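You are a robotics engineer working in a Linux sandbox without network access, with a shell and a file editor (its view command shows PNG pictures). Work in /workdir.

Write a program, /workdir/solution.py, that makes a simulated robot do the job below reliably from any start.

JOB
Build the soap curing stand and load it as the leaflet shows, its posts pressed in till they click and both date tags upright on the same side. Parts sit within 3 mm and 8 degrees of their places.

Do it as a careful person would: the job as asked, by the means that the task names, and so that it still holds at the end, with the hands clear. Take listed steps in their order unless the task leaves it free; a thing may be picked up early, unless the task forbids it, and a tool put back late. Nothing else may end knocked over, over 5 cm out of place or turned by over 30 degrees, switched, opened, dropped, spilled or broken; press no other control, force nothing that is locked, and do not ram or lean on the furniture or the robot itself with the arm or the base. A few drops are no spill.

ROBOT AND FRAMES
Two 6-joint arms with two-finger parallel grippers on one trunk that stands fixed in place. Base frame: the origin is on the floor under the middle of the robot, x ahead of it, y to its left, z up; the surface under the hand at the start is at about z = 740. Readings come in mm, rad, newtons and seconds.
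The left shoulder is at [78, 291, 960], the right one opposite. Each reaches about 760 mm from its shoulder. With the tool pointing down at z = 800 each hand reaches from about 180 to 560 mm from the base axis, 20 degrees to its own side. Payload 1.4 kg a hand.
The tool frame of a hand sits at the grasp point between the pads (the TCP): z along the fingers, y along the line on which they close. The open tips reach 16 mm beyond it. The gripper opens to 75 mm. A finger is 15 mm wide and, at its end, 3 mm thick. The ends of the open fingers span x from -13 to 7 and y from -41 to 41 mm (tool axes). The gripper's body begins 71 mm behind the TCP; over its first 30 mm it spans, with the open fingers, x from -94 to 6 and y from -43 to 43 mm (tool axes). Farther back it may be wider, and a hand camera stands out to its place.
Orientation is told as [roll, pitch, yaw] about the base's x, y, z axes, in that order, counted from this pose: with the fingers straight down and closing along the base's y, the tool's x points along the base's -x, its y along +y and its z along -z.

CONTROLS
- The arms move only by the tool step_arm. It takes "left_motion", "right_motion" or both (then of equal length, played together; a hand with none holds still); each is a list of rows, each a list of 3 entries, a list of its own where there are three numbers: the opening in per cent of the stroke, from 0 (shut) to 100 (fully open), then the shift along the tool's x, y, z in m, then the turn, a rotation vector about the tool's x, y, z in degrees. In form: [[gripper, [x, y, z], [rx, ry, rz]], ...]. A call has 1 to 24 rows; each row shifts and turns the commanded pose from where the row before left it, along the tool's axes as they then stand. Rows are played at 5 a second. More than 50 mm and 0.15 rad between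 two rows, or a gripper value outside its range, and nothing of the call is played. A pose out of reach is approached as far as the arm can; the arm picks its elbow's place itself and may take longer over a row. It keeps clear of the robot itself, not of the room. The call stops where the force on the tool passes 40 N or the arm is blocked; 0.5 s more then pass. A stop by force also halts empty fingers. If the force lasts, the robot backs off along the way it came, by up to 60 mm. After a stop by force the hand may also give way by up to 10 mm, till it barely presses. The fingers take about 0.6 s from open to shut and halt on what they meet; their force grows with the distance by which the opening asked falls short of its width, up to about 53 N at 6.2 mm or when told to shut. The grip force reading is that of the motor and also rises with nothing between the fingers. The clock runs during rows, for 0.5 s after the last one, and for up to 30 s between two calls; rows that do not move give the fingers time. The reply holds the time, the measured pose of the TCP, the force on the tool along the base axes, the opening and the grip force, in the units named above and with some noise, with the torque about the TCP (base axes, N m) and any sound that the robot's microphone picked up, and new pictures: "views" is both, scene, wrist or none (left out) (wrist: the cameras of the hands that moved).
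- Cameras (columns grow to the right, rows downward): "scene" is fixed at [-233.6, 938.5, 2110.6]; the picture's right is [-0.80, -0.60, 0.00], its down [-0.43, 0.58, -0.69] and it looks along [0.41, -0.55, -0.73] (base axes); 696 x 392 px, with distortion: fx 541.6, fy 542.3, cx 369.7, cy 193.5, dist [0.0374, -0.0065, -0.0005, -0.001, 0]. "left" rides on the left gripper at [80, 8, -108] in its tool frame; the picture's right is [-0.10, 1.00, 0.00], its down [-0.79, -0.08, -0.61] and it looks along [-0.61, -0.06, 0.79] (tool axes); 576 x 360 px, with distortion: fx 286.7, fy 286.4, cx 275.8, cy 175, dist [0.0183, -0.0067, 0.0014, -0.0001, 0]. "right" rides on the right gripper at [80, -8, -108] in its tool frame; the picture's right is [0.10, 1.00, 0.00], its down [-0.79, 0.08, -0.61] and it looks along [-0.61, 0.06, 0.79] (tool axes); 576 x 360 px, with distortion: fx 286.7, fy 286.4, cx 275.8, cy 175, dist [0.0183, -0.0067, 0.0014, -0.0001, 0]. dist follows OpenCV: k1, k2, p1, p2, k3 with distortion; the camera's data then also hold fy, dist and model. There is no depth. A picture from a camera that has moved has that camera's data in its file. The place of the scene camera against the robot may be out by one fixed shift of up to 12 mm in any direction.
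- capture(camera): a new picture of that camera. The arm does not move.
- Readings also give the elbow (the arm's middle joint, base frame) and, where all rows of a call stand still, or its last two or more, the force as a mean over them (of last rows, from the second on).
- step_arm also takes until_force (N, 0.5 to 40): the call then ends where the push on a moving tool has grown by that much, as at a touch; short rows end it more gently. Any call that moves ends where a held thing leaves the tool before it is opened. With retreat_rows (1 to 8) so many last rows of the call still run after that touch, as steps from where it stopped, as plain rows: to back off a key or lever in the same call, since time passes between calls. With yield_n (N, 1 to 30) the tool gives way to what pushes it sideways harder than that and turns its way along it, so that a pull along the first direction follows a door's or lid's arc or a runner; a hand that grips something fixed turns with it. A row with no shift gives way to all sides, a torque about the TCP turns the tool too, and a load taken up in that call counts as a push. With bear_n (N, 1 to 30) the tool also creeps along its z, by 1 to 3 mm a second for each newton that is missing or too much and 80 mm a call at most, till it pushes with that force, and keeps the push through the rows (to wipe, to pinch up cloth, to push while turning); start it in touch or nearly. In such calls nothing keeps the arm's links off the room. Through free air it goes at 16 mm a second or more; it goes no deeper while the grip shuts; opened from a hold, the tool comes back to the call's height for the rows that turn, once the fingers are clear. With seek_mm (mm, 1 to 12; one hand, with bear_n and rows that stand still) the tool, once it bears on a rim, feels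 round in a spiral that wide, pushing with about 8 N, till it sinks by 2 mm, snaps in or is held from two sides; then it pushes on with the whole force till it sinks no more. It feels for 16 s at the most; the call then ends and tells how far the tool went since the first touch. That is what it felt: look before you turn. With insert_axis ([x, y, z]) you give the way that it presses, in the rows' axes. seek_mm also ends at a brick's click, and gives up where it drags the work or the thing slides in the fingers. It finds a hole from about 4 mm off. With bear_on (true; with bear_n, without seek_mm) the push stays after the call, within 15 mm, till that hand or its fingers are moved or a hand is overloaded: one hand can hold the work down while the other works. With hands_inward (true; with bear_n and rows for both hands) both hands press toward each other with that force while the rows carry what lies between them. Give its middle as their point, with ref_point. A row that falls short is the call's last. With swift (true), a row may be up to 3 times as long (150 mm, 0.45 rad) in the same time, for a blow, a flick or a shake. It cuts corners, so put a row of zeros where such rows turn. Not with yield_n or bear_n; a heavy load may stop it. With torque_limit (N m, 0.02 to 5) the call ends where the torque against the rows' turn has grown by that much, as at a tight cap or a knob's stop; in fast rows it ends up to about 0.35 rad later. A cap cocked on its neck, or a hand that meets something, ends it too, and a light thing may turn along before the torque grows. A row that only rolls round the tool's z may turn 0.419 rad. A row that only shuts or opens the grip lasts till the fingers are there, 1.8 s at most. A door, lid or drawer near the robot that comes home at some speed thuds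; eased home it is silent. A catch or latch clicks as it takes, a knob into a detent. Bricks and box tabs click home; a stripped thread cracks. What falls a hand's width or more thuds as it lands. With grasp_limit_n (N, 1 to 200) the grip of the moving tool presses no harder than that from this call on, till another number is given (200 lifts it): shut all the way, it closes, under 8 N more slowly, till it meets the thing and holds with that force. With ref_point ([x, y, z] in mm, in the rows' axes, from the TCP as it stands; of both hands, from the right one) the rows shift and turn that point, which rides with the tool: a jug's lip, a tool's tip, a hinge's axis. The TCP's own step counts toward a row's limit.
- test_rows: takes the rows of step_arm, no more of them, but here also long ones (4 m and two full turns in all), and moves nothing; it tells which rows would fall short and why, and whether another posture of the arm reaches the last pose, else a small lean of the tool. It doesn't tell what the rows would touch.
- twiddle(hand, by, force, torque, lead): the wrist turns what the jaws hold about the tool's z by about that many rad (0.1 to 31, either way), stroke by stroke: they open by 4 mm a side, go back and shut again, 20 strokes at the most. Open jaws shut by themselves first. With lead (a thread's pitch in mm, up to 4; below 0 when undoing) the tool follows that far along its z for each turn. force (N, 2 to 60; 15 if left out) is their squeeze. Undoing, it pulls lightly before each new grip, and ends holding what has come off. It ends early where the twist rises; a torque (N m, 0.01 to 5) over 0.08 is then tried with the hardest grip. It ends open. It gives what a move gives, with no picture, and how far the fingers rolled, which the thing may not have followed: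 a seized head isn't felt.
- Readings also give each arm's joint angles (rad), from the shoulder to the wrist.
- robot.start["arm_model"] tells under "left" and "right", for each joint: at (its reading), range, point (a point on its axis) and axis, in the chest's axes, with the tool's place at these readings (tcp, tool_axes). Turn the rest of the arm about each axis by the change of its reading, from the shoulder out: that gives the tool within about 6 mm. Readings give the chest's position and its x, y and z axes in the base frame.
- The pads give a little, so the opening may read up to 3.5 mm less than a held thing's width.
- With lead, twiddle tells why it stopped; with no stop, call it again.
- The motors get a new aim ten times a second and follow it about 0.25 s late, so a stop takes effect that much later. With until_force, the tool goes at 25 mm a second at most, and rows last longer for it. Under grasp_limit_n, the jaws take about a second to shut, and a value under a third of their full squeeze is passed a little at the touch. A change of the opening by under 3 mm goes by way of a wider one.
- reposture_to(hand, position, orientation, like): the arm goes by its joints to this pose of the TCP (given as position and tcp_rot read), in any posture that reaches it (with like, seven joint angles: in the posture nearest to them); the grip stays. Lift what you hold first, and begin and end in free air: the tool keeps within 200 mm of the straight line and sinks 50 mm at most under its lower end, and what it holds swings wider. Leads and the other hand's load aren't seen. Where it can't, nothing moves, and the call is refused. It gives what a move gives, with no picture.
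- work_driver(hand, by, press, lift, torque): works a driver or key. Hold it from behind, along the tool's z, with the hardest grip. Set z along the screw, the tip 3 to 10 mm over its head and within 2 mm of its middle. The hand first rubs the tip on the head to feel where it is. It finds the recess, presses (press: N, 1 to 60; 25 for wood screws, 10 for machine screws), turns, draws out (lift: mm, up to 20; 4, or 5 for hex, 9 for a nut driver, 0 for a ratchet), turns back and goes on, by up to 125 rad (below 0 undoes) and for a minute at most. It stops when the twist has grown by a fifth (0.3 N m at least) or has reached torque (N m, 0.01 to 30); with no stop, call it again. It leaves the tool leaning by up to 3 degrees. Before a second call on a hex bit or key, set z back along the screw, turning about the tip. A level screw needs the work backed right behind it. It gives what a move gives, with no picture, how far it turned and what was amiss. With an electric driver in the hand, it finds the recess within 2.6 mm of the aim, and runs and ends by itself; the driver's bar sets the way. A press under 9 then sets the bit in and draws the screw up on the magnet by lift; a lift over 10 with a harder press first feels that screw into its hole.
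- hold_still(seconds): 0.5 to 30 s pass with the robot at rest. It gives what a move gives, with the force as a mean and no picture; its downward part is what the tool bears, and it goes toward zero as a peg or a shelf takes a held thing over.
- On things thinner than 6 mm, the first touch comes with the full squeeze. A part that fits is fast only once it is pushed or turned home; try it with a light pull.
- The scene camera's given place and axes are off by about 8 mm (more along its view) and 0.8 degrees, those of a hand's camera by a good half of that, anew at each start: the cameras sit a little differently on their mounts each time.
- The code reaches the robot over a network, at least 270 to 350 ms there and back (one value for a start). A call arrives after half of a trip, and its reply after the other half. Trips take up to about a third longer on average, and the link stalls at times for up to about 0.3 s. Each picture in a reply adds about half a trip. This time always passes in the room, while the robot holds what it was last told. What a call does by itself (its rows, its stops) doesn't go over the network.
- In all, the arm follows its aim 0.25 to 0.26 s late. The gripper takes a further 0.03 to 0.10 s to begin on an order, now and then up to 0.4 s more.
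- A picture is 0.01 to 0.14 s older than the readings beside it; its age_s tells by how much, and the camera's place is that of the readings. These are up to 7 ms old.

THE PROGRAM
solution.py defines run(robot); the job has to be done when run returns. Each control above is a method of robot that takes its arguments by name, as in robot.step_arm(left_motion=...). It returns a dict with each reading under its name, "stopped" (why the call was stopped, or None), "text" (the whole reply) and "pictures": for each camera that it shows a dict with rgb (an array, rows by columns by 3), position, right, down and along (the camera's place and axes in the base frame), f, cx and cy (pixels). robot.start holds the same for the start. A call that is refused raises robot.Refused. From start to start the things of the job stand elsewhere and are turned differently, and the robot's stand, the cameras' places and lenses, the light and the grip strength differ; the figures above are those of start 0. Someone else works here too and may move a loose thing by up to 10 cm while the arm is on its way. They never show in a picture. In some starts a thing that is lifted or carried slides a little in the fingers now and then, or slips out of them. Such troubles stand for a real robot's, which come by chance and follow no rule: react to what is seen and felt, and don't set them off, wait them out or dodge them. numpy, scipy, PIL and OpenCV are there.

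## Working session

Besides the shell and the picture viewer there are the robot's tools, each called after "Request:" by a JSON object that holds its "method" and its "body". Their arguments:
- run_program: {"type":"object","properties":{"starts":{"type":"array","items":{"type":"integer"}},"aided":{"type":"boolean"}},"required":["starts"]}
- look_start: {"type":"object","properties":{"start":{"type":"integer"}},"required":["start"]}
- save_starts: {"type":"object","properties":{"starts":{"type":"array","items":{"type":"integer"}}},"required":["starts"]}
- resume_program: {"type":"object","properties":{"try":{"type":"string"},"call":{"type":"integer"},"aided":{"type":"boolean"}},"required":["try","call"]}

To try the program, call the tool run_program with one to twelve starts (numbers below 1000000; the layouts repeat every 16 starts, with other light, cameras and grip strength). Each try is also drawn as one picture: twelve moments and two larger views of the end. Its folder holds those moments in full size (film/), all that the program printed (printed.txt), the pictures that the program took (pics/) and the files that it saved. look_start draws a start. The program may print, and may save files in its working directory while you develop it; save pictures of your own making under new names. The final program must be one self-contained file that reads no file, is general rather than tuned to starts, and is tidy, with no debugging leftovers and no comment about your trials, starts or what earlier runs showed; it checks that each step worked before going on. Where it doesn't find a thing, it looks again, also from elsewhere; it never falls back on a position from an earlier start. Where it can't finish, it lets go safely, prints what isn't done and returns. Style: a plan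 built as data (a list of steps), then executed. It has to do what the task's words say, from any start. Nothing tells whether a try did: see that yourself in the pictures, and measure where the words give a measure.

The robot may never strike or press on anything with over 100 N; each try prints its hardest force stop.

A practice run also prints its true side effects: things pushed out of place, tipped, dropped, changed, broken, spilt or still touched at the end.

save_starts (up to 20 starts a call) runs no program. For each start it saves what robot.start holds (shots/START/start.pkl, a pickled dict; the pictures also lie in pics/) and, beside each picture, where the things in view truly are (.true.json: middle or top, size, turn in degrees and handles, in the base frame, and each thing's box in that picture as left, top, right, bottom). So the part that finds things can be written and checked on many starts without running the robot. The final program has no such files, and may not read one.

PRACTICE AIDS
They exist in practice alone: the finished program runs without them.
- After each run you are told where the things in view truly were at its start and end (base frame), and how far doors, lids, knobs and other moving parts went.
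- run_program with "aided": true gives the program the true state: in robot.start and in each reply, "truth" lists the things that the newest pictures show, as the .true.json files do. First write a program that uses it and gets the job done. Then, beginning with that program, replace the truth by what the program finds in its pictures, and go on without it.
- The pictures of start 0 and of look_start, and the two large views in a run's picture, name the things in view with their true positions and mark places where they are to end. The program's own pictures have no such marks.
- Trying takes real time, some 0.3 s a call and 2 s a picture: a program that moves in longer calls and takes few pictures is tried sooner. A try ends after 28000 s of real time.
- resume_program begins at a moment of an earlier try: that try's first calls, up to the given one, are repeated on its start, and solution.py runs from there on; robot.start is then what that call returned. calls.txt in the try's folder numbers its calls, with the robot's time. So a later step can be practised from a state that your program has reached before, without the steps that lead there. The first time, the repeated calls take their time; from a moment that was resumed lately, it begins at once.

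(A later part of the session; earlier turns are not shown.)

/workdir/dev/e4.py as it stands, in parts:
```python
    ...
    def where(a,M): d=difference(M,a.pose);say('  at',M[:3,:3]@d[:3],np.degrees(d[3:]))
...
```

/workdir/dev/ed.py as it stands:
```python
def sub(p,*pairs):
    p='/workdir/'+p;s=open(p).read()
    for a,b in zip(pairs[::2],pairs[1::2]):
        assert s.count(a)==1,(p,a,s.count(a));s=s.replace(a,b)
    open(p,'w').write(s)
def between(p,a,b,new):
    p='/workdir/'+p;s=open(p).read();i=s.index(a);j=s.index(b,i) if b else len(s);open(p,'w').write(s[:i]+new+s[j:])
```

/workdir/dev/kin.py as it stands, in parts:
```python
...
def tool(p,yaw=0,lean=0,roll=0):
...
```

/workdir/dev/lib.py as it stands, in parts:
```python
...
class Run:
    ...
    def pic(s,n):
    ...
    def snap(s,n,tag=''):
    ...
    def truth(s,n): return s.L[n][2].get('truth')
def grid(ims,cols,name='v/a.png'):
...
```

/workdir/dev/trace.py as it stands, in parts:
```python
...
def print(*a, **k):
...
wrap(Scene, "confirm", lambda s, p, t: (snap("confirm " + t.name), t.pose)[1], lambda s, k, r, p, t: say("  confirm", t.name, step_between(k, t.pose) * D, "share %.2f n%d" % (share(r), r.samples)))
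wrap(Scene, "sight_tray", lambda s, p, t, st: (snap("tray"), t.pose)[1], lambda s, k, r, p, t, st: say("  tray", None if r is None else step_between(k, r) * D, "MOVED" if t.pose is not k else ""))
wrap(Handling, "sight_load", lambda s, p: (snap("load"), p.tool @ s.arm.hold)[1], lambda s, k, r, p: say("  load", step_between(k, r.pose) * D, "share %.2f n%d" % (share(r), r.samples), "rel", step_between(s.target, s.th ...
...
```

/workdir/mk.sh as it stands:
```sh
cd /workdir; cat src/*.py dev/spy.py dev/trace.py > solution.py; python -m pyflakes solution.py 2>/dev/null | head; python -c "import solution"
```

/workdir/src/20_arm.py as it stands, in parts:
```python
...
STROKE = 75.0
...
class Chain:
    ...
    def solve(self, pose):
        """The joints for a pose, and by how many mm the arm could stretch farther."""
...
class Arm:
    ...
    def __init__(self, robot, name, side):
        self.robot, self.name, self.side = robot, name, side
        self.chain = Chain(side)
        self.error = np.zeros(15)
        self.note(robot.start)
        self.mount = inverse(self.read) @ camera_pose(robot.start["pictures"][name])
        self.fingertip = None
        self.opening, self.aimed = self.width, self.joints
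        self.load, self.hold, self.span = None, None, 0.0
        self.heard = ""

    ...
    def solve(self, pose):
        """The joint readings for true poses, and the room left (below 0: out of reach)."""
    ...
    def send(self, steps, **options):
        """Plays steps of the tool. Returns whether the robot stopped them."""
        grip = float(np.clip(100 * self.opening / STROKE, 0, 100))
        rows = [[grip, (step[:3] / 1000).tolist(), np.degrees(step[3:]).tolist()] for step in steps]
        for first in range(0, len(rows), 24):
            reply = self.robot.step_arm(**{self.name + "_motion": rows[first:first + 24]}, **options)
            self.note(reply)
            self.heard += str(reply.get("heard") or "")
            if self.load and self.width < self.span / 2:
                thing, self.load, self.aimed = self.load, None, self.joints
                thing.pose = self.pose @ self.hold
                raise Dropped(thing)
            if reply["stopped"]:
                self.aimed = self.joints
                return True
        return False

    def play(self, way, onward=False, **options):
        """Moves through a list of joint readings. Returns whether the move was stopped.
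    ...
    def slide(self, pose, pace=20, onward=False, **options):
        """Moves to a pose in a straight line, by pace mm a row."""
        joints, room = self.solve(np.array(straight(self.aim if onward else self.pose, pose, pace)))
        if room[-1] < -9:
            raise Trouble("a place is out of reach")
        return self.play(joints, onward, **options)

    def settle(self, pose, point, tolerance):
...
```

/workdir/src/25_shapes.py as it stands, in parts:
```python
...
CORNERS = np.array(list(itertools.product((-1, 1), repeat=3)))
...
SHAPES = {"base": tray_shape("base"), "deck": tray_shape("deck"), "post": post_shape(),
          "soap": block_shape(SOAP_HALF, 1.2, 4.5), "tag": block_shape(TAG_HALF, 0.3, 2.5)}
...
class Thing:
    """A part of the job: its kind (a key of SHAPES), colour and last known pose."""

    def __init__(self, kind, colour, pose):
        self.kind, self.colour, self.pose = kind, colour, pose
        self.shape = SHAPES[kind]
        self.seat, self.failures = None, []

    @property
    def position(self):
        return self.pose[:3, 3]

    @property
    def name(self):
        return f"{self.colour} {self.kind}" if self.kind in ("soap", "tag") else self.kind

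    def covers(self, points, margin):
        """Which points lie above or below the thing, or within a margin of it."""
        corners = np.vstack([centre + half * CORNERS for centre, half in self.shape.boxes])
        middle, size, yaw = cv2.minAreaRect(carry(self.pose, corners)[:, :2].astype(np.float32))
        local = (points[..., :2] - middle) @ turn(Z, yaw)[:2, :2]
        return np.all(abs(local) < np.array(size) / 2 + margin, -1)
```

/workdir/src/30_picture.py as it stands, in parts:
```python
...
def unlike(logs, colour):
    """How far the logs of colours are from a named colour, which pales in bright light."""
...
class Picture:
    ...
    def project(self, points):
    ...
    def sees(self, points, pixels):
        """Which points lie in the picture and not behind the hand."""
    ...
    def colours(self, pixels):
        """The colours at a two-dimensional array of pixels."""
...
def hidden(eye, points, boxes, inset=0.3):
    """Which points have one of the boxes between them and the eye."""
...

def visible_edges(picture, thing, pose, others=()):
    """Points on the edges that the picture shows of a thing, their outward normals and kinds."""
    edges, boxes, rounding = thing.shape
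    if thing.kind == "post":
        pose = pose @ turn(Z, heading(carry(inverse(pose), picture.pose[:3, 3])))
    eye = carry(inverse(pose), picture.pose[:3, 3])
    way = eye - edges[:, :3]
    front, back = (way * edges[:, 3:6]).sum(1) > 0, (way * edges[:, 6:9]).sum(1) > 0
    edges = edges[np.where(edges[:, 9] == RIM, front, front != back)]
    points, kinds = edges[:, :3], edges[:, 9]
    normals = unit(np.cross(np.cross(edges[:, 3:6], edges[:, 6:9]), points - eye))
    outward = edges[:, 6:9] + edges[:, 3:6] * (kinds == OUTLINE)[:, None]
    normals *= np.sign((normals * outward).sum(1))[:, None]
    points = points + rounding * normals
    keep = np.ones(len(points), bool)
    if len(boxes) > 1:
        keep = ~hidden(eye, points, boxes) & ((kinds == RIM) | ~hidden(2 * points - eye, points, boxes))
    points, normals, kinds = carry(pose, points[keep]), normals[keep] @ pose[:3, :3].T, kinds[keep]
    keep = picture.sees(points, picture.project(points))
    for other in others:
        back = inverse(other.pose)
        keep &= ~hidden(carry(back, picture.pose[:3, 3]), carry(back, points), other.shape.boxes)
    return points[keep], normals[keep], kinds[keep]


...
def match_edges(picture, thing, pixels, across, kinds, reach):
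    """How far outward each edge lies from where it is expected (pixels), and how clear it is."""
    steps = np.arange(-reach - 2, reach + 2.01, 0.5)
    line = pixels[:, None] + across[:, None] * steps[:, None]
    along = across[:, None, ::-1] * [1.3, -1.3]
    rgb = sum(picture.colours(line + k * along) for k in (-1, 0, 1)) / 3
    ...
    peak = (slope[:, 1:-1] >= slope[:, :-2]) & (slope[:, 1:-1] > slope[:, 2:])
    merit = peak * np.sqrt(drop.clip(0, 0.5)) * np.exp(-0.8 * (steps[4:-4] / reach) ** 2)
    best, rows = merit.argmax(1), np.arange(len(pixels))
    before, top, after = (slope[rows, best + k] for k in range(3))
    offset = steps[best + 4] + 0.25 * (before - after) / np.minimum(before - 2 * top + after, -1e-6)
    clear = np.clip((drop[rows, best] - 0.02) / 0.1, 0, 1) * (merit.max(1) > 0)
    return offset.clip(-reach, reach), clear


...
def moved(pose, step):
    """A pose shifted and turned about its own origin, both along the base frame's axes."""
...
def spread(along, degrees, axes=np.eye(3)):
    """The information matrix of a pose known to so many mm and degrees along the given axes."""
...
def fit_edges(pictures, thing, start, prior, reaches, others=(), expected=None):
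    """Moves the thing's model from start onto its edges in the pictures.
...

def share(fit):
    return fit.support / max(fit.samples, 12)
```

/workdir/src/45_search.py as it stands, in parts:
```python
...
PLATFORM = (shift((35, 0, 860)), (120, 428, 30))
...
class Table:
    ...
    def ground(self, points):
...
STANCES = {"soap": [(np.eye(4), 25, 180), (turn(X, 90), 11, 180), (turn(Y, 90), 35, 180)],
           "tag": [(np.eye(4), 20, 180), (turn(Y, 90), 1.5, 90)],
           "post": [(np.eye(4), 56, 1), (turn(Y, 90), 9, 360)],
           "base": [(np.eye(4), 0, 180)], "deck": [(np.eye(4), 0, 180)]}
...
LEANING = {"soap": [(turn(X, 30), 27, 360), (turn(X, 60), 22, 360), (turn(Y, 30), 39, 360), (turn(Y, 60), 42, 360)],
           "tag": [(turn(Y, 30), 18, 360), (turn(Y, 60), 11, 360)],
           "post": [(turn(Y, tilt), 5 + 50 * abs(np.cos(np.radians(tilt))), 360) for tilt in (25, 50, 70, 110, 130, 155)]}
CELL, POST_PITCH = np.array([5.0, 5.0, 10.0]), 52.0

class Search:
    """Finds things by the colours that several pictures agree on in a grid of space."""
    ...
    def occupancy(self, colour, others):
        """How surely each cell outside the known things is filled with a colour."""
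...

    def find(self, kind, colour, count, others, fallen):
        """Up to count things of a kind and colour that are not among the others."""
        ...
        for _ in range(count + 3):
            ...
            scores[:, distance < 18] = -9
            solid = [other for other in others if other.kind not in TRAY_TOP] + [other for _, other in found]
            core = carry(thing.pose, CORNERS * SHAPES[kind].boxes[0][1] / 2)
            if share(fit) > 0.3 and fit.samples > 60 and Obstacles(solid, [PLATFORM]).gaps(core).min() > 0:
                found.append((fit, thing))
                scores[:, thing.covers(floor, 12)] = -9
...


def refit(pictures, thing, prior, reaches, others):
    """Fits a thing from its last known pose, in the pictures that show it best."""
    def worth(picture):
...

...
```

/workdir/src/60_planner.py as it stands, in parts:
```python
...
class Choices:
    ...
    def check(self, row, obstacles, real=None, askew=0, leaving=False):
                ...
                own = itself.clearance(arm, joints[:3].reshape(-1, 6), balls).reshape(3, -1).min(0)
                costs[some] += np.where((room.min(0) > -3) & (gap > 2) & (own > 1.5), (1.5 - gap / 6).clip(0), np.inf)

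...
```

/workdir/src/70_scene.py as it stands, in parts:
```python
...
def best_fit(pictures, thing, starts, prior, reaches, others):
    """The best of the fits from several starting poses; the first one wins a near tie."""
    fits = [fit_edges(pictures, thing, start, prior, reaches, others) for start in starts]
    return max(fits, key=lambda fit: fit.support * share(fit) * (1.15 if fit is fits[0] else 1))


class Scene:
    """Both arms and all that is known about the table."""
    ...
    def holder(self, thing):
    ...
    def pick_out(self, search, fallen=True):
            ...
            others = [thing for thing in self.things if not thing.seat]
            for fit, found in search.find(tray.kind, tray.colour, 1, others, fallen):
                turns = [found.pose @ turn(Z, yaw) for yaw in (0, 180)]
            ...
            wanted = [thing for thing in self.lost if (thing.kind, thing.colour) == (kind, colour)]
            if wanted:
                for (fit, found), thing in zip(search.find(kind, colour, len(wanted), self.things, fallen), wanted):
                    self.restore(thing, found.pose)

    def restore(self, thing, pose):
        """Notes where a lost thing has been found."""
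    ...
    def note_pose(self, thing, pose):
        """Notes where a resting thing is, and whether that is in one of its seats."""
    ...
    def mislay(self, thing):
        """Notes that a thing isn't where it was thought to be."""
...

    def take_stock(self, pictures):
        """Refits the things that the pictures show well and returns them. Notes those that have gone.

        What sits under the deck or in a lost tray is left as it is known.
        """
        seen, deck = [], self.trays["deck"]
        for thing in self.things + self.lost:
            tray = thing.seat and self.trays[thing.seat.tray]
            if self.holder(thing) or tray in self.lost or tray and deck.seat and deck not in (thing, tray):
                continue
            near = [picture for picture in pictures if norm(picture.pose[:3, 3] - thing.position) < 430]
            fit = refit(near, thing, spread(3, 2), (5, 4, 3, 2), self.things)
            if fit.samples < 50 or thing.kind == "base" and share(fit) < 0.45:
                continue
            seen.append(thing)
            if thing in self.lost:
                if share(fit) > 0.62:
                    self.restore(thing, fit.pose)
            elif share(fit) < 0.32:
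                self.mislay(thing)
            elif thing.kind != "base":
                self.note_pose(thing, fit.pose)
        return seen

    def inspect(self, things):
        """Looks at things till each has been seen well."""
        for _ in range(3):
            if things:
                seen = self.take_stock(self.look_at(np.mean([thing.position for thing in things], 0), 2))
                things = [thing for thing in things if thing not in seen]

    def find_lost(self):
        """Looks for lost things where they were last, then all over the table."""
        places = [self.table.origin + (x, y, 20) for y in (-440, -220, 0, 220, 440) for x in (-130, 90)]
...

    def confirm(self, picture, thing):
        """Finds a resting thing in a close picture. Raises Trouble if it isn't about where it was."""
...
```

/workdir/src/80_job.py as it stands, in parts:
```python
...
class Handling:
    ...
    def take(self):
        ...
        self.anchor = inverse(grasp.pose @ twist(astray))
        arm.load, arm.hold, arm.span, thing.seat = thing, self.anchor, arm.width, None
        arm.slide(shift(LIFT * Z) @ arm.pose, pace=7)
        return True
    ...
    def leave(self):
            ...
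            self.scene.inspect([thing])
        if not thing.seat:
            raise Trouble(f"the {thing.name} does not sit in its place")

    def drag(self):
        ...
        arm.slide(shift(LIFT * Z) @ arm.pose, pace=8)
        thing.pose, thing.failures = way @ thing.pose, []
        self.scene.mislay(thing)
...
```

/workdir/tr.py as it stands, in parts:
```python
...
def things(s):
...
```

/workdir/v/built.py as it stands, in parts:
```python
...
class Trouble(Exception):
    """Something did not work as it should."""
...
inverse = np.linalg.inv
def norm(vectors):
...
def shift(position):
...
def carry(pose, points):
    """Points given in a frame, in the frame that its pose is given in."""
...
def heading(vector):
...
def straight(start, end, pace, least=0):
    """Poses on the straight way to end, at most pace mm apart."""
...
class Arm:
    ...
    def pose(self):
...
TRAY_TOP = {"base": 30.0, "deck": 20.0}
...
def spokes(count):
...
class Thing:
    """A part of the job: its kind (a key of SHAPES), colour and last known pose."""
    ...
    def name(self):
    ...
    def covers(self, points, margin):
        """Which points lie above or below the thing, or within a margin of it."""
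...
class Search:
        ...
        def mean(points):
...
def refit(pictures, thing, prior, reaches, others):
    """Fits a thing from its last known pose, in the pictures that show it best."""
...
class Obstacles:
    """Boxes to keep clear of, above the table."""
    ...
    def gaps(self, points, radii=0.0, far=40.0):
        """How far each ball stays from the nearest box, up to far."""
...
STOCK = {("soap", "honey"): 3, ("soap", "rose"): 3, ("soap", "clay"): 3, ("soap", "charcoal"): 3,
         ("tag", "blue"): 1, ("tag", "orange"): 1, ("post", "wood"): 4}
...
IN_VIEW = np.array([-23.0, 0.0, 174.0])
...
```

View /workdir/v/a.png

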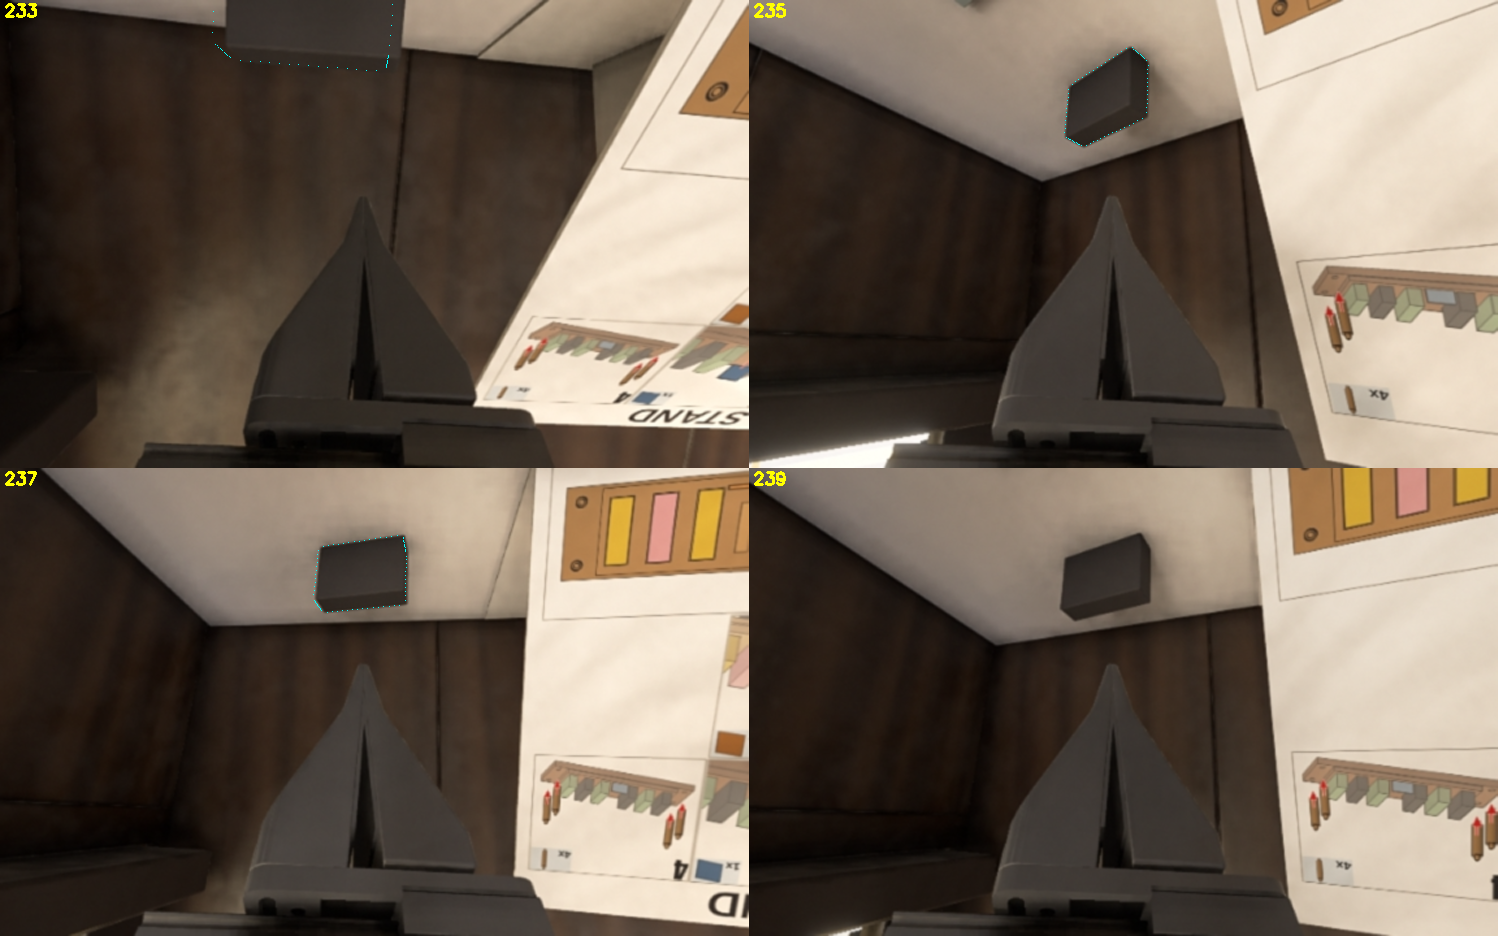

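```bash
cd /workdir/dev; cat > e.py <<'E'
from ed import *
sub('src/30_picture.py','''def share(fit):
    return fit.support / max(fit.samples, 12)
''','''def share(fit):
    return fit.support / max(fit.samples, 12)


def filling(pictures, thing, others):
    """Which part of a thing, as far as the pictures show it, has its colour."""
    centre, half = thing.shape.boxes[0]
    points = carry(thing.pose, centre + half * np.array(list(itertools.product((-0.7, -0.25, 0.25, 0.7), repeat=3))))
    alike = []
    for picture in pictures:
        pixels = picture.project(points)
        logs = np.log(picture.colours(pixels[None])[0] + 6)
        like = (unlike(logs, thing.colour) < 0.24) & (logs[:, 1] < (4.8 if thing.colour == "charcoal" else 9))
        alike += like[picture.sees(points, pixels) & ~behind(picture, points, others)].tolist()
    return np.mean(alike) if alike else 0.0
''','''    keep = picture.sees(points, picture.project(points))
    for other in others:
        back = inverse(other.pose)
        keep &= ~hidden(carry(back, picture.pose[:3, 3]), carry(back, points), other.shape.boxes)
''','''    keep = picture.sees(points, picture.project(points)) & ~behind(picture, points, others)
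''','''def visible_edges(''','''def behind(picture, points, things):
    """Which points the picture can't show for one of the things."""
    found = np.zeros(len(points), bool)
    for thing in things:
        back = inverse(thing.pose)
        found |= hidden(carry(back, picture.pose[:3, 3]), carry(back, points), thing.shape.boxes)
    return found


def visible_edges(''')
E
python e.py; cat > q2.py <<'E'
from lib import *
def truth_of(R,ns):
    out={}
    for n in ns:
        for t in R.truth(n) or []: out[t['name'],tuple(t['centre'])]=t
    return list(out.values())
def groups(R):
    last=0
    for x in R.S:
        if x[1]=='stock':
            ns=[];n=x[0]
            while n>last and len(ns)<3:
                if R.L[n][0]=='capture':
                    if abs(R.pic(n).width)>3 and not x[4]: break
                    ns.append(n)
                n-=1
            last=x[0];yield x,ns[::-1]
if __name__=='__main__':
  for d in sys.argv[1:]:
    R=Run(d)
    for x,ns in groups(R):
        P=[R.pic(n) for n in ns];T=R.snap(x[0],'stock')[0];tr=truth_of(R,ns);row=[]
        for t in T:
            if t.kind in TRAY_TOP and t.kind!='base': continue
            near=[p for p in P if norm(p.pose[:3,3]-t.position)<430]
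            f=refit(near,t,spread(3,2),(5,4,3,2),T)
            if f.samples<50: continue
            c=[u for u in tr if t.colour in u['name'] or t.kind=='post' and 'post' in u['name'] or t.kind=='base' and 'base' in u['name']]
            dd=min([norm(np.array(u['centre'])-t.position-(15*Z if t.kind=='base' else 0)) for u in c]+[99])
            fl=filling(near,Thing(t.kind,t.colour,f.pose),[o for o in T if o is not t])
            row.append('%s%s%s s%.2f f%.2f n%d d%.0f'%('*' if dd>5 and dd<99 else '',t.name[:4],'S' if t.seat else '',share(f),fl,f.samples,dd))
        print(d[4:],ns,' | '.join(r for r in row if r[0]=='*' or float(r.split()[-4][1:])<.6 or float(r.split()[-3][1:])<.9), 'of',len(row))
E
timeout 500 python q2.py 014_start5 014_start1 014_start12 014_start15 2>&1 | cut -c1-330 | awk 'length>40' | head -70
```

```text
start5 [166, 168] charS s0.52 f0.98 n104 d1 of 7
start5 [195, 197] *clayS s0.04 f0.84 n93 d10 | charS s0.50 f0.96 n93 d3 of 8
start5 [199, 201, 203] base s0.53 f0.56 n529 d1 | charS s0.57 f0.94 n134 d3 of 7
start5 [213, 215, 217] base s0.52 f0.49 n404 d1 | *charS s0.14 f0.71 n124 d10 | blueS s0.73 f0.84 n105 d1 of 7
start5 [219, 221, 223] base s0.56 f0.98 n513 d1 | clay s0.76 f0.89 n193 d2 of 7
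start5 [254, 256, 258] clayS s0.46 f0.88 n174 d3 | clayS s0.28 f1.00 n198 d2 | charS s0.38 f0.67 n167 d1 | charS s0.15 f0.64 n205 d2 | blueS s0.47 f0.73 n198 d1 | *clay s0.01 f0.49 n233 d94 | *char s0.02 f0.17 n72 d58 of 7
start5 [260, 262, 264] clayS s0.69 f0.70 n97 d3 | charS s0.60 f0.89 n132 d1 | charS s0.59 f0.97 n131 d2 | *clay s0.00 f0.08 n207 d88 | base s0.61 f0.79 n425 d1 of 7
start5 [308, 310] *clayS s0.00 f0.81 n53 d18 | *clayS s0.13 f0.83 n76 d16 | *charS s0.19 f0.90 n55 d17 | *charS s0.32 f0.99 n71 d17 | *blueS s0.00 f0.17 n80 d19 | *clayS s0.34 f0.93 n109 d18 | *base s0.23 f0.43 n348 d17 | *charS s0.12 f1.00 n91 d18 of 8
start5 [312, 314, 316] *charS s0.26 f0.94 n98 d17 | *clayS s0.24 f0.78 n120 d18 | *base s0.12 f0.30 n757 d17 of 4
start5 [338, 340, 342] clay s0.47 f0.82 n167 d1 | *clay s0.20 f0.51 n145 d37 | char s0.31 f1.00 n141 d1 | *char s0.09 f0.29 n229 d81 | *char s0.12 f0.76 n128 d88 | *blue s0.44 f0.80 n120 d6 of 7
start5 [346, 348, 350] clay s0.36 f0.66 n220 d2 | *char s0.11 f0.90 n158 d47 | blue s0.22 f0.17 n170 d3 | *char s0.28 f0.80 n141 d25 | *char s0.21 f0.55 n113 d70 of 6
start5 [352, 354, 356] clayS s0.65 f0.78 n136 d1 | *char s0.07 f0.79 n186 d47 | base s0.43 f0.58 n689 d1 | charS s0.58 f0.97 n101 d1 of 5
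start5 [358, 360, 362] *char s0.14 f0.58 n153 d47 | base s0.55 f0.67 n412 d1 of 6
start5 [382, 384, 386] clayS s0.51 f0.85 n219 d0 | *char s0.07 f0.94 n194 d26 | charS s0.47 f0.88 n167 d1 | *char s0.29 f0.51 n110 d72 | blueS s0.31 f0.55 n179 d2 of 6
start1 [185, 187, 189] base s0.52 f0.72 n531 d2 | clayS s0.64 f0.77 n133 d5 of 8
start1 [199, 201] post s0.27 f1.00 n92 d99 of 10
start1 [203, 205, 207] post s0.43 f1.00 n195 d99 | post s0.44 f1.00 n181 d99 | post s0.55 f1.00 n141 d99 of 6
start1 [213, 215] clayS s0.58 f1.00 n90 d5 of 9
start12 [232, 234] *clayS s0.15 f0.98 n70 d10 | clayS s0.86 f0.89 n88 d3 | charS s0.49 f0.77 n70 d3 of 8
start12 [236, 238, 240] base s0.58 f0.54 n541 d2 | charS s0.65 f0.84 n135 d3 of 7
start12 [245, 247, 249] base s0.54 f0.64 n472 d2 | charS s0.63 f0.78 n141 d3 of 8
start12 [257, 259, 261] base s0.52 f0.51 n482 d2 | *charS s0.29 f0.81 n134 d9 | blueS s0.76 f0.87 n108 d1 of 8
start12 [287, 289] charS s0.93 f0.85 n52 d2 of 9
start12 [291, 293] charS s0.96 f0.87 n53 d2 of 9
start12 [295, 297] oran s0.46 f1.00 n66 d2 | char s0.50 f1.00 n86 d2 of 9
start12 [299, 301] oran s0.48 f1.00 n66 d2 | char s0.57 f1.00 n84 d2 of 9
start12 [303, 305] char s0.58 f0.96 n92 d3 of 8
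start15 [90, 93, 95] blue s0.67 f0.85 n188 d3 of 5
start15 [189, 192, 194] blue s0.58 f0.54 n132 d4 of 6
```

```bash
cd /workdir/dev; cat > e.py <<'E'
from ed import *
sub('src/20_arm.py','''        self.opening, self.aimed = self.width, self.joints
''','''        self.opening, self.asked, self.aimed = self.width, self.width, self.joints
''','''        """Plays steps of the tool. Returns whether the robot stopped them."""
        grip = float(np.clip(100 * self.opening / STROKE, 0, 100))
        rows = [[grip, (step[:3] / 1000).tolist(), np.degrees(step[3:]).tolist()] for step in steps]
''','''        """Plays steps of the tool. Returns whether the robot stopped them.

        The fingers take up a new opening only once they are well away from where they were.
        """
        gone = np.cumsum([norm(step[:3]) for step in steps])
        grips = np.clip(100 * np.where(gone < min(50, gone[-1]), self.asked, self.opening) / STROKE, 0, 100)
        rows = [[grip, (step[:3] / 1000).tolist(), np.degrees(step[3:]).tolist()]
                for grip, step in zip(grips.tolist(), steps)]
        self.asked = self.opening
''')
sub('src/25_shapes.py','self.seat, self.failures = None, []','self.seat, self.failures, self.vouched = None, [], False',
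'''    """A part of the job: its kind (a key of SHAPES), colour and last known pose."""''',
'''    """A part of the job: its kind (a key of SHAPES), colour and last known pose.

    vouched tells that it was doubted, but several pictures have just shown it in its place.
    """''')
sub('src/45_search.py','''            solid = [other for other in others if other.kind not in TRAY_TOP] + [other for _, other in found]
            core = carry(thing.pose, CORNERS * SHAPES[kind].boxes[0][1] / 2)
            if share(fit) > 0.3 and fit.samples > 60 and Obstacles(solid, [PLATFORM]).gaps(core).min() > 0:
''','''            if self.is_likely(thing, fit, others + [other for _, other in found]):
''','''    def find(self, kind''','''    def is_likely(self, thing, fit, others):
        """Whether the edges and the colour of a find agree with the pictures, and there is room for it."""
        core = carry(thing.pose, CORNERS * thing.shape.boxes[0][1] / 2)
        free = all(Obstacles([other]).gaps(core).min() > -3 * (other.kind in TRAY_TOP) for other in others)
        return free and fit.samples > 60 and share(fit) > 0.3 and share(fit) + filling(self.pictures, thing, others) > 1.2

    def find(self, kind''')
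E
python e.py; cat > q3.py <<'E'
from lib import *
from q2 import truth_of
import lib
old=Search.is_likely
def spy(s,thing,fit,others):
    r=old(s,thing,fit,others)
    c=[u for u in TR if thing.colour in u['name'] or thing.kind=='post' and 'post' in u['name']]
    u=min(c,key=lambda u:norm(np.array(u['centre'])-thing.position),default=None)
    dd=norm(np.array(u['centre'])-thing.position) if u else 99
    if share(fit)>.25 or dd<8: print('    ',thing.name,thing.position.round(),'tilt %.0f'%np.degrees(np.arccos(abs(thing.pose[2,2]))),'s%.2f f%.2f n%d'%(share(fit),filling(s.pictures,thing,others),fit.samples),'OK' if r else 'no','d%.0f'%dd,u and u['tilt'])
    return r
Search.is_likely=spy
for d in sys.argv[1:]:
    R=Run(d);seen=0
    for i,x in enumerate(R.S):
        if x[1]=='search' and x[0]>60:
            ns=[n for n in range(x[0]-8,x[0]+1) if R.L[n][0]=='capture'][-3:]
            P=[R.pic(n) for n in ns];T,_,tab=R.snap(x[0],'search');TR=truth_of(R,ns)
            if not any(t.kind=='base' for t in T): continue
            lost=[k for k,c in STOCK.items() if sum((t.kind,t.colour)==k for t in T)<c]
            if not lost or len(lost)>2: continue
            place=np.mean([carry(p.tool,IN_VIEW) for p in P],0)
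            print(d,ns,lost,place.round());S=Search(P,tab,place,200,856)
            for k in lost: S.find(*k,STOCK[k]-sum((t.kind,t.colour)==k for t in T),T,True)
E
timeout 560 python q3.py 014_start5 014_start1 014_start12 014_start15 2>&1 | cut -c1-200 | head -90
```

```text
014_start5 [199, 201, 203] [('soap', 'clay')] [ 531. -163.  785.]
     clay soap [ 537. -168.  788.] tilt 51 s0.91 f1.00 n119 OK d2 51
014_start5 [213, 215, 217] [('soap', 'clay'), ('soap', 'charcoal')] [ 559. -184.  786.]
     clay soap [ 536. -168.  788.] tilt 69 s0.72 f0.89 n197 OK d2 69
     charcoal soap [455. -63. 764.] tilt 27 s0.29 f0.95 n113 no d88 0
014_start5 [219, 221, 223] [('soap', 'charcoal')] [ 530. -204.  784.]
     charcoal soap [454. -95. 770.] tilt 5 s0.26 f0.98 n133 no d84 0
     charcoal soap [467. -40. 767.] tilt 72 s0.38 f0.88 n122 OK d82 0
     charcoal soap [448. -83. 772.] tilt 24 s0.31 f0.89 n110 no d90 0
014_start5 [260, 262, 264] [('soap', 'charcoal')] [ 578. -109.  784.]
     charcoal soap [454. -56. 770.] tilt 5 s0.36 f1.00 n78 OK d90 0
     charcoal soap [453. -98. 775.] tilt 7 s0.37 f1.00 n65 no d85 0
     charcoal soap [ 604. -245.  759.] tilt 47 s0.45 f0.37 n58 no d81 48
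     charcoal soap [469.  -1. 756.] tilt 86 s0.48 f0.84 n51 no d75 0
014_start5 [352, 354, 356] [('soap', 'charcoal'), ('tag', 'blue')] [ 495. -124.  784.]
     charcoal soap [ 479. -117.  774.] tilt 22 s0.27 f0.96 n191 no d68 0
     charcoal soap [611. -21. 778.] tilt 26 s0.53 f0.51 n84 no d79 0
     charcoal soap [452. -66. 768.] tilt 11 s0.27 f0.99 n165 no d90 0
     blue tag [589. -17. 816.] tilt 58 s0.35 f0.25 n66 no d142 6
014_start5 [358, 360, 362] [('tag', 'blue')] [ 399. -121.  797.]
     blue tag [ 497. -123.  786.] tilt 4 s0.46 f0.53 n116 no d3 6
     blue tag [ 491. -137.  805.] tilt 27 s0.29 f0.48 n162 no d27 6
     blue tag [ 496. -123.  794.] tilt 23 s0.35 f0.56 n137 no d10 6
     blue tag [ 484. -159.  824.] tilt 21 s0.25 f0.35 n162 no d56 6
014_start1 [185, 187, 189] [('soap', 'charcoal')] [577.   8. 783.]
     charcoal soap [570.   4. 787.] tilt 64 s0.36 f0.83 n126 no d26 51
     charcoal soap [586.  22. 788.] tilt 51 s0.78 f0.99 n139 OK d2 51
014_start1 [203, 205, 207] [('post', 'wood')] [394. 199. 782.]
     post [394. 358. 804.] tilt 11 s0.36 f1.00 n150 no d99 None
     post [391. 255. 809.] tilt 13 s0.37 f1.00 n173 no d99 None
     post [408. 316. 805.] tilt 7 s0.46 f1.00 n85 no d99 None
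014_start12 [236, 238, 240] [('soap', 'clay')] [ 580. -211.  784.]
     clay soap [ 621. -237.  779.] tilt 36 s0.35 f0.92 n96 no d40 41
     clay soap [ 608. -237.  775.] tilt 42 s0.72 f1.00 n82 no d32 41
     clay soap [ 585. -219.  791.] tilt 42 s0.87 f0.99 n127 OK d3 41
014_start12 [245, 247, 249] [('soap', 'clay')] [ 615. -234.  784.]
     clay soap [ 585. -219.  791.] tilt 42 s0.87 f1.00 n149 OK d3 41
014_start12 [257, 259, 261] [('soap', 'clay'), ('soap', 'charcoal')] [ 603. -242.  785.]
     clay soap [ 583. -218.  788.] tilt 68 s0.74 f0.81 n206 OK d3 68
     charcoal soap [522. -89. 782.] tilt 17 s0.35 f0.54 n114 no d74 0
     charcoal soap [ 498. -126.  795.] tilt 42 s0.25 f0.73 n156 no d90 0
     charcoal soap [ 519. -118.  757.] tilt 88 s0.33 f0.78 n77 no d77 0
     charcoal soap [ 599. -257.  780.] tilt 84 s0.61 f0.93 n118 no d16 25
014_start15 [90, 93, 95] [('soap', 'clay')] [ 303. -609.  785.]
     clay soap [ 312. -702.  754.] tilt 90 s0.81 f1.00 n209 OK d5 90
014_start15 [189, 192, 194] [('soap', 'clay')] [ 433. -500.  784.]
     clay soap [ 432. -496.  757.] tilt 90 s0.73 f1.00 n234 OK d3 90
```

```bash
cd /workdir/dev; cat > e.py <<'E'
from ed import *
sub('src/20_arm.py','''        joints, room = self.solve(np.array(straight(self.aim if onward else self.pose, pose, pace)))
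        if room[-1] < -9:
            raise Trouble("a place is out of reach")
        return self.play(joints, onward, **options)
''','''        joints = self.solve(np.array(straight(self.aim if onward else self.pose, pose, pace)))[0]
        return self.play(joints, onward, **options)
''')
between('src/45_search.py','    def is_likely','def refit','''    def is_likely(self, thing, fit, others, fallen):
        """Whether the edges and the colour of a find agree with the pictures, and there is room for it."""
        core = carry(thing.pose, CORNERS * thing.shape.boxes[0][1] / 2)
        gaps = [Obstacles([other]).gaps(core).min() + 3 * (other.kind in TRAY_TOP) for other in others]
        if min(gaps + [Obstacles([], [PLATFORM]).gaps(core).min()]) < 0 or fit.samples < 60:
            return False
        if fallen and thing.kind in LEANING:
            return share(fit) > SURE[thing.kind] and filling(self.pictures, thing, others) > 0.5
        return share(fit) > 0.3

    def best_of(self, thing, starts, prior, others):
        """Moves a thing to the best of the fits from several starting poses, and returns that."""
        fits = []
        for thing.pose in starts:
            fits.append(refit(self.pictures, thing, prior, (9, 6, 4, 3, 2), others))
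        for _ in range(2):
            thing.pose = max(fits, key=merit).pose
            fits.append(refit(self.pictures, thing, prior, (6, 4, 3, 2), others))
        thing.pose = max(fits, key=merit).pose
        return max(fits, key=merit)

    def find(self, kind, colour, count, others, fallen, hints=()):
        """Up to count things of a kind and colour that are not among the others.

        hints are lists of poses to try before those that the colours point to.
        """
        stances, prior = STANCES[kind][:1 if kind == "tag" else None], spread((12, 12, 3), (5, 5, 20))
        if fallen and kind in LEANING:
            stances, prior = STANCES[kind] + LEANING[kind], spread((12, 12, 6), (12, 12, 20))
        guesses = self.guesses(self.occupancy(colour, others), SHAPES[kind].boxes[:1], stances)
        poses, heights, scores, layers = (np.array(part) for part in zip(*guesses))
        floor, found = self.grid[:, :, 0], []

        def peaks():
            for _ in range(count + 3):
                if scores.max() > 0.12:
                    distance = norm(floor - floor[np.unravel_index(scores.max(0).argmax(), floor.shape[:2])])
                    local = np.where(distance < 25, scores, -9).reshape(len(poses), -1)
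                    scores[:, distance < 18] = -9
                    yield [start(k, local[k].argmax()) for k in np.argsort(-local.max(1))[:30 if fallen else 8]]

        def start(k, number):
            cell = np.unravel_index(number, floor.shape[:2])
            position = self.grid[cell][layers[k][cell]].astype(float)
            resting = self.table.ground(position) + heights[k]
            return shift(np.r_[position[:2], resting if position[2] < resting + 9 else position[2]]) @ poses[k]

        for starts in itertools.chain(hints, peaks()):
            thing = Thing(kind, colour, None)
            fit = self.best_of(thing, starts, prior, others)
            if self.is_likely(thing, fit, others + [other for _, other in found], fallen):
                found.append((fit, thing))
                scores[:, thing.covers(floor, 12)] = -9
            if sum(share(fit) > 0.6 for fit, _ in found) >= count:
                break
        return [thing for _, thing in sorted(found, key=lambda entry: -share(entry[0]))[:count]]


''')
sub('src/45_search.py','''CELL, POST_PITCH''','''# The share of its edges by which a thing is surely known.
SURE = {"soap": 0.52, "tag": 0.44, "post": 0.42, "base": 0.4, "deck": 0.45}
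CELL, POST_PITCH''')
sub('src/30_picture.py','''def filling(''','''def merit(fit):
    return fit.support * share(fit)


def filling(''','''    merit = peak *''','''    worth = peak *''','''merit.argmax(1), np''','''worth.argmax(1), np''','(merit.max(1) > 0)','(worth.max(1) > 0)')
sub('src/60_planner.py','(gap > 2) & (own > 1.5)','(gap > 2 * (not leaving)) & (own > 1.5)')
sub('src/70_scene.py','fit.support * share(fit) * (1.15','merit(fit) * (1.15',
'''            for fit, found in search.find(tray.kind''','''            for found in search.find(tray.kind''',
'''            if wanted:
                for (fit, found), thing in zip(search.find(kind, colour, len(wanted), self.things, fallen), wanted):
''','''            if wanted:
                hints = [tipped(thing.pose) for thing in wanted if fallen]
                for found, thing in zip(search.find(kind, colour, len(wanted), self.things, fallen, hints), wanted):
''','''class Scene:''','''def tipped(pose):
    """Poses of a thing that has stayed as it was, or has tipped to one side."""
    return [pose] + [shift(way * sideways) @ moved(pose, np.r_[0, 0, 0, np.cross(Z, way) * np.radians(tilt)])
                     for way in spokes(4) @ pose[:3, :3].T for tilt, sideways in ((25, 7), (48, 10), (70, 10))]


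class Scene:''')
between('src/70_scene.py','    def take_stock','    def inspect','''    def take_stock(self, pictures):
        """Refits the things that the pictures show well and returns them. Notes those that have gone.

        What sits under the deck or in a lost tray is left as it is known.
        """
        seen, deck = [], self.trays["deck"]
        for thing in sorted(self.things + self.lost, key=lambda thing: thing.kind not in TRAY_TOP):
            tray = thing.seat and self.trays[thing.seat.tray]
            if self.holder(thing) or tray in self.lost or tray and deck.seat and deck not in (thing, tray):
                continue
            near = [picture for picture in pictures if norm(picture.pose[:3, 3] - thing.position) < 430]
            fit = refit(near, thing, spread(3, 2), (5, 4, 3, 2), self.things)
            if fit.samples < (200 if thing.kind == "base" else 50):
                continue
            seen.append(thing)
            if thing in self.lost:
                if share(fit) > SURE[thing.kind] + 0.04 * (thing.kind == "soap"):
                    self.restore(thing, fit.pose)
                    thing.vouched = True
            elif self.has_gone(thing, fit, near):
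                self.mislay(thing)
            elif share(fit) > SURE[thing.kind] and (thing.kind != "base" or has_shifted(thing.pose, fit.pose)):
                self.note_pose(thing, fit.pose)
        return seen

    def has_gone(self, thing, fit, pictures):
        """Whether a thing has left its place. One that sits in a seat keeps its colour there when it tips."""
        if thing.seat and thing.kind != "post":
            return share(fit) < 0.35
        pale = thing.kind != "base" and filling(pictures, thing, self.others(thing)) < 0.7
        return share(fit) < (0.35 if pale else 0.12 if thing.kind == "post" else 0.24)

''')
between('src/70_scene.py','    def confirm',None,'''    def doubt(self, thing):
        """Has a thing looked for anew which one picture doesn't show, unless several have just shown it."""
        if not thing.vouched:
            self.mislay(thing)
            raise Trouble(f"the {thing.name} is not seen in its place")

    def confirm(self, picture, thing):
        """Finds a resting thing in a close picture. Raises Trouble if it isn't about where it was."""
        steps = [(0, 0)] + [(x, y) for x in (-12, 0, 12) for y in (-12, 0, 12) if x or y]
        starts = [shift((x, y, 0)) @ thing.pose for x, y in steps]
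        near = [other for other in self.others(thing) if norm(other.position - thing.position) < 260]
        fit = best_fit([picture], thing, starts, spread((8, 8, 2), (1.5, 1.5, 6)), (10, 7, 5, 3, 2, 2), near)
        if share(fit) > 0.36 and fit.support > 14:
            thing.pose = fit.pose
        else:
            self.doubt(thing)
        return fit

    def sight_tray(self, picture, tray, start):
        """The tray's pose as this picture has it, or None if it shows too little of it."""
        others, prior, reaches = self.others(tray), spread((3, 3, 2.5), 0.6), (8, 6, 4, 3, 2, 2)
        fit = fit_edges([picture], tray, start, prior, reaches, others)
        if share(fit) < 0.5 and fit.samples > 60:
            starts = [shift((x, y, 0)) @ start for x in (0, -10, 10) for y in (0, -10, 10)]
            fit = best_fit([picture], tray, starts, spread((6, 6, 2.5), (0.6, 0.6, 3)), (12, 10) + reaches, others)
            if share(fit) < 0.33:
                self.doubt(tray)
        return fit.pose if share(fit) > 0.4 and fit.samples > 25 else None
''')
sub('src/70_scene.py','''def tipped(''','''def has_shifted(known, seen):
    """Whether a tray is seen farther from its known pose than the cameras can be off."""
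    return norm((seen - known)[:2, 3]) > 4 or abs(heading(inverse(known)[:3, :3] @ seen[:3, 0])) > 1.2


def tipped(''')
sub('src/80_job.py','''        arm.load, arm.hold, arm.span, thing.seat = thing, self.anchor, arm.width, None
''','''        arm.load, arm.hold, arm.span = thing, self.anchor, arm.width
        thing.seat, thing.vouched = None, False
''','''        if not thing.seat:
            raise Trouble(f"the {thing.name} does not sit''','''        self.tray.vouched = False
        if not thing.seat:
            raise Trouble(f"the {thing.name} does not sit''','thing.pose, thing.failures = way @ thing.pose, []','thing.pose, thing.failures, thing.vouched = way @ thing.pose, [], False')
sub('dev/trace.py',''', "MOVED" if t.pose is not k else ""''','')
E
python e.py; cd ..; sh mk.sh; cd dev; python - <<'E'
import re
s=open('q3.py').read()
s=s.replace('def spy(s,thing,fit,others):','def spy(s,thing,fit,others,fallen):').replace('old(s,thing,fit,others)','old(s,thing,fit,others,fallen)')
s=s.replace("T,True)\n","T,True,hints(R,i,k))\n").replace("for d in sys.argv","""def hints(R,i,k):
    for a,b in zip(R.S[i-1::-1],R.S[i::-1]):
        if a[1]=='mislay':
            g=[t for t in a[3] if t[:2]==k and not any(u[:2]==k and norm(u[2][:3,3]-t[2][:3,3])<4 for u in b[3])]
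            if g: return [tipped(g[0][2])]
    return []
for d in sys.argv""")
open('q3.py','w').write(s)
E
timeout 560 python q3.py 014_start5 014_start12  2>&1 | cut -c1-200 | grep -v " no d[0-9][0-9] " | head -50; cat s1.py t9.py
```

```text
014_start5 [199, 201, 203] [('soap', 'clay')] [ 531. -163.  785.]
     clay soap [ 537. -168.  788.] tilt 52 s0.92 f1.00 n119 OK d1 51
014_start5 [213, 215, 217] [('soap', 'clay'), ('soap', 'charcoal')] [ 559. -184.  786.]
     clay soap [ 536. -168.  788.] tilt 69 s0.72 f0.89 n197 OK d2 69
     charcoal soap [ 537. -211.  790.] tilt 34 s0.70 f0.94 n98 OK d2 36
014_start5 [219, 221, 223] [('soap', 'charcoal')] [ 530. -204.  784.]
     charcoal soap [ 535. -211.  790.] tilt 36 s0.85 f1.00 n90 OK d0 36
014_start5 [260, 262, 264] [('soap', 'charcoal')] [ 578. -109.  784.]
014_start5 [352, 354, 356] [('soap', 'charcoal'), ('tag', 'blue')] [ 495. -124.  784.]
     charcoal soap [611. -21. 778.] tilt 26 s0.53 f0.51 n84 OK d79 0
     blue tag [ 501. -122.  785.] tilt 88 s0.23 f0.08 n120 no d2 6
     blue tag [589. -17. 816.] tilt 58 s0.35 f0.25 n66 no d142 6
014_start5 [358, 360, 362] [('tag', 'blue')] [ 399. -121.  797.]
     blue tag [ 498. -123.  786.] tilt 5 s0.46 f0.52 n114 OK d3 6
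014_start12 [236, 238, 240] [('soap', 'clay')] [ 580. -211.  784.]
     clay soap [ 585. -219.  791.] tilt 42 s0.88 f0.99 n127 OK d3 41
014_start12 [245, 247, 249] [('soap', 'clay')] [ 615. -234.  784.]
     clay soap [ 585. -219.  791.] tilt 42 s0.87 f1.00 n149 OK d3 41
014_start12 [257, 259, 261] [('soap', 'clay'), ('soap', 'charcoal')] [ 603. -242.  785.]
     clay soap [ 583. -218.  788.] tilt 68 s0.74 f0.81 n206 OK d3 68
     charcoal soap [ 584. -259.  792.] tilt 25 s0.64 f0.90 n141 OK d3 25
from lib import *
import lib
cv2.setNumThreads(1)
def resurvey(d):
    R=Run(d);x=[s for s in R.S if s[1]=='survey'][0];R.A['right'].error,R.A['left'].error=x[2]
    P=[R.pic(n) for n in range(1,x[0]+1) if R.L[n][0]=='capture'];T,_,tab=R.snap(x[0],'survey')
    return R,P,T,tab
if __name__=='__main__':
    R,P,T,tab=resurvey(sys.argv[1]);tab.holders=tab.holders[:1]
    S=Search(P,tab,tab.origin,700);others=[t for t in T if t.kind!='tag' or t.colour=='blue']
    for fit,t in S.find('tag','orange',3,others,False): print(t.position,share(fit),fit.support,fit.samples,heading(t.pose[:3,0]))
    t=Thing('tag','orange',level((396,-283,766),0));f=refit(P,t,spread((12,12,3),(5,5,20)),(9,6,4,3,2),others);print(f.pose[:3,3],share(f),f.support,f.samples)
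    bad=[t for t in T if t.name=='orange tag'][0]
    ims=[]
    for u,M in ((t,f.pose),(bad,bad.pose)):
        u.pose=M;best=sorted(P,key=lambda p:-len(visible_edges(p,u,M,others)[0])/norm(p.pose[:3,3]-M[:3,3]))[:5]
        ims+=[detail(p,u,M,others) for p in best]
    grid(ims,5)
from lib import *
cv2.setNumThreads(1)
def layout(s):
    st=pickle.load(open('/workdir/shots/%d/start.pkl'%s,'rb'));TT,b=truth_things(s)
    class R: start=st;Refused=KeyError
    J=Job(R,PLAN);sc=J.scene
    from tr import things
    tr={t['name']:t for t in things(s)}
    T=[Thing(k,c,level(np.r_[tr[n]['centre'][:2],746],tr[n]['yaw']+90)) for k,c,n in (('base','brown','curing stand base'),('deck','wood','upper deck'))]
    if os.path.exists('/workdir/v/things%d.pkl'%s):
        class U(pickle.Unpickler):
            def find_class(s,m,n): return Table if n=='Table' else super().find_class(m,n)
        tab0,L=U(open('/workdir/v/things%d.pkl'%s,'rb')).load();ly=tab0.leaflet[0][1,3]-tab0.origin[1]
        for t in TT:
            if t.kind=='soap':
                M=min((M for k,c,M in L if c==t.colour),key=lambda M:norm(M[:3,3]-t.position)).copy();M[:3,3]=t.position;t.pose=M
    else: ly=0
    seq=[0*X,0*X,ly*Y]
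    import lib;old=lib.best_shift;lib.best_shift=lambda *a:seq.pop(0)
    tab=Table([],Thing('base','',shift(b)));lib.best_shift=old
    tab.holders=[(shift((b[0]-188,b[1]+307,753)),np.array([20,112,7.]))]+[(shift(np.r_[t.position[:2],754]),np.array([13,19,8.])) for t in TT if t.kind=='tag']
    sc.table,sc.things,sc.trays=tab,T+TT,{t.kind:t for t in T}
    return J
def biased(J,pitch):
    for a in J.scene.arms:
        a.error=np.zeros(15);a.error[3]=np.radians(pitch);a.error[6]=4.6*pitch
        ahead=hand_pose(a.chain.shoulder+(340,0,-60));a.error[6:9]-=a.true(a.chain.solve(ahead)[0])[:3,3]-ahead[:3,3]
def lean_of(M): return int(np.degrees(np.arctan2(-M[2,0],-M[2,2])))
if __name__=='__main__':
  for s in map(int,sys.argv[1:]):
    J=layout(s);sc=J.scene;sc.inspect=lambda t:0;biased(J,float(os.environ.get('P',0)));t0=time.process_time();n=0;out=[]
    while J.open_seats(*PLAN) and n<60:
        seats=J.open_seats(*PLAN);n+=1
        try: m=J.next_move(seats)
        except Trouble as e:
            t=[t for t in sc.things if not t.seat and (t.kind,t.colour)==seats[0][:2]][0];out.append('\n   STUCK %s %s\n'%(t.name,t.position));t.seat=seats[0];t.pose=sc.seat_pose(t.seat);continue
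        t=m.thing;sc.active=m.arm
        if m.grasp.width==0: out.append('DRAG %s'%(m.target[:3,3]-t.position))
        if not m.seat or m.cost>2.9 or m.askew or t.kind in os.environ.get('SHOW',''): out.append('[%s %s%s w%d l%d>%d a%s %s c%.1f%s]'%(t.name[:6],m.arm.name[0],t.position[:2].astype(int),m.grasp.width,lean_of(t.pose@m.grasp.pose),lean_of(m.target@m.grasp.pose),m.askew,'' if m.seat else 'STAGE',m.cost,' z%d'%m.grasp.pose[2,3] if t.kind=='post' else ''))
        t.pose,t.seat=m.target,m.seat
    print(s,'moves',n,'cpu %.0f'%(time.process_time()-t0),' '.join(out),flush=True)
```

```bash
cd /workdir/dev; python - <<'E'
from ed import *
sub('src/45_search.py','filling(self.pictures, thing, others) > 0.5','filling(self.pictures, thing, others) > SURE[thing.kind] + 0.1')
E
cd ..; sh mk.sh; cd dev; (SHOW=tag timeout 280 python t9.py 3 & SHOW=tag P=-4 timeout 280 python t9.py 3; wait) | cut -c1-900
```

```text
3 moves 20 cpu 30 [blue t r[ 348 -422] w3 l29>29 a0  c3.3] [deck r[ 420 -119] w50 l-7>-7 a0 STAGE c5.6] [rose s r[432 161] w22 l45>45 a-10  c3.0] [rose s l[575 434] w22 l37>37 a10  c3.4] [orange r[ 348 -332] w3 l45>45 a0  c5.5]
3 moves 19 cpu 34 [blue t r[ 348 -422] w3 l25>25 a0  c2.6] [rose s l[575 434] w22 l37>37 a10  c3.3] [orange r[ 348 -332] w3 l40>40 a0  c4.4]
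```

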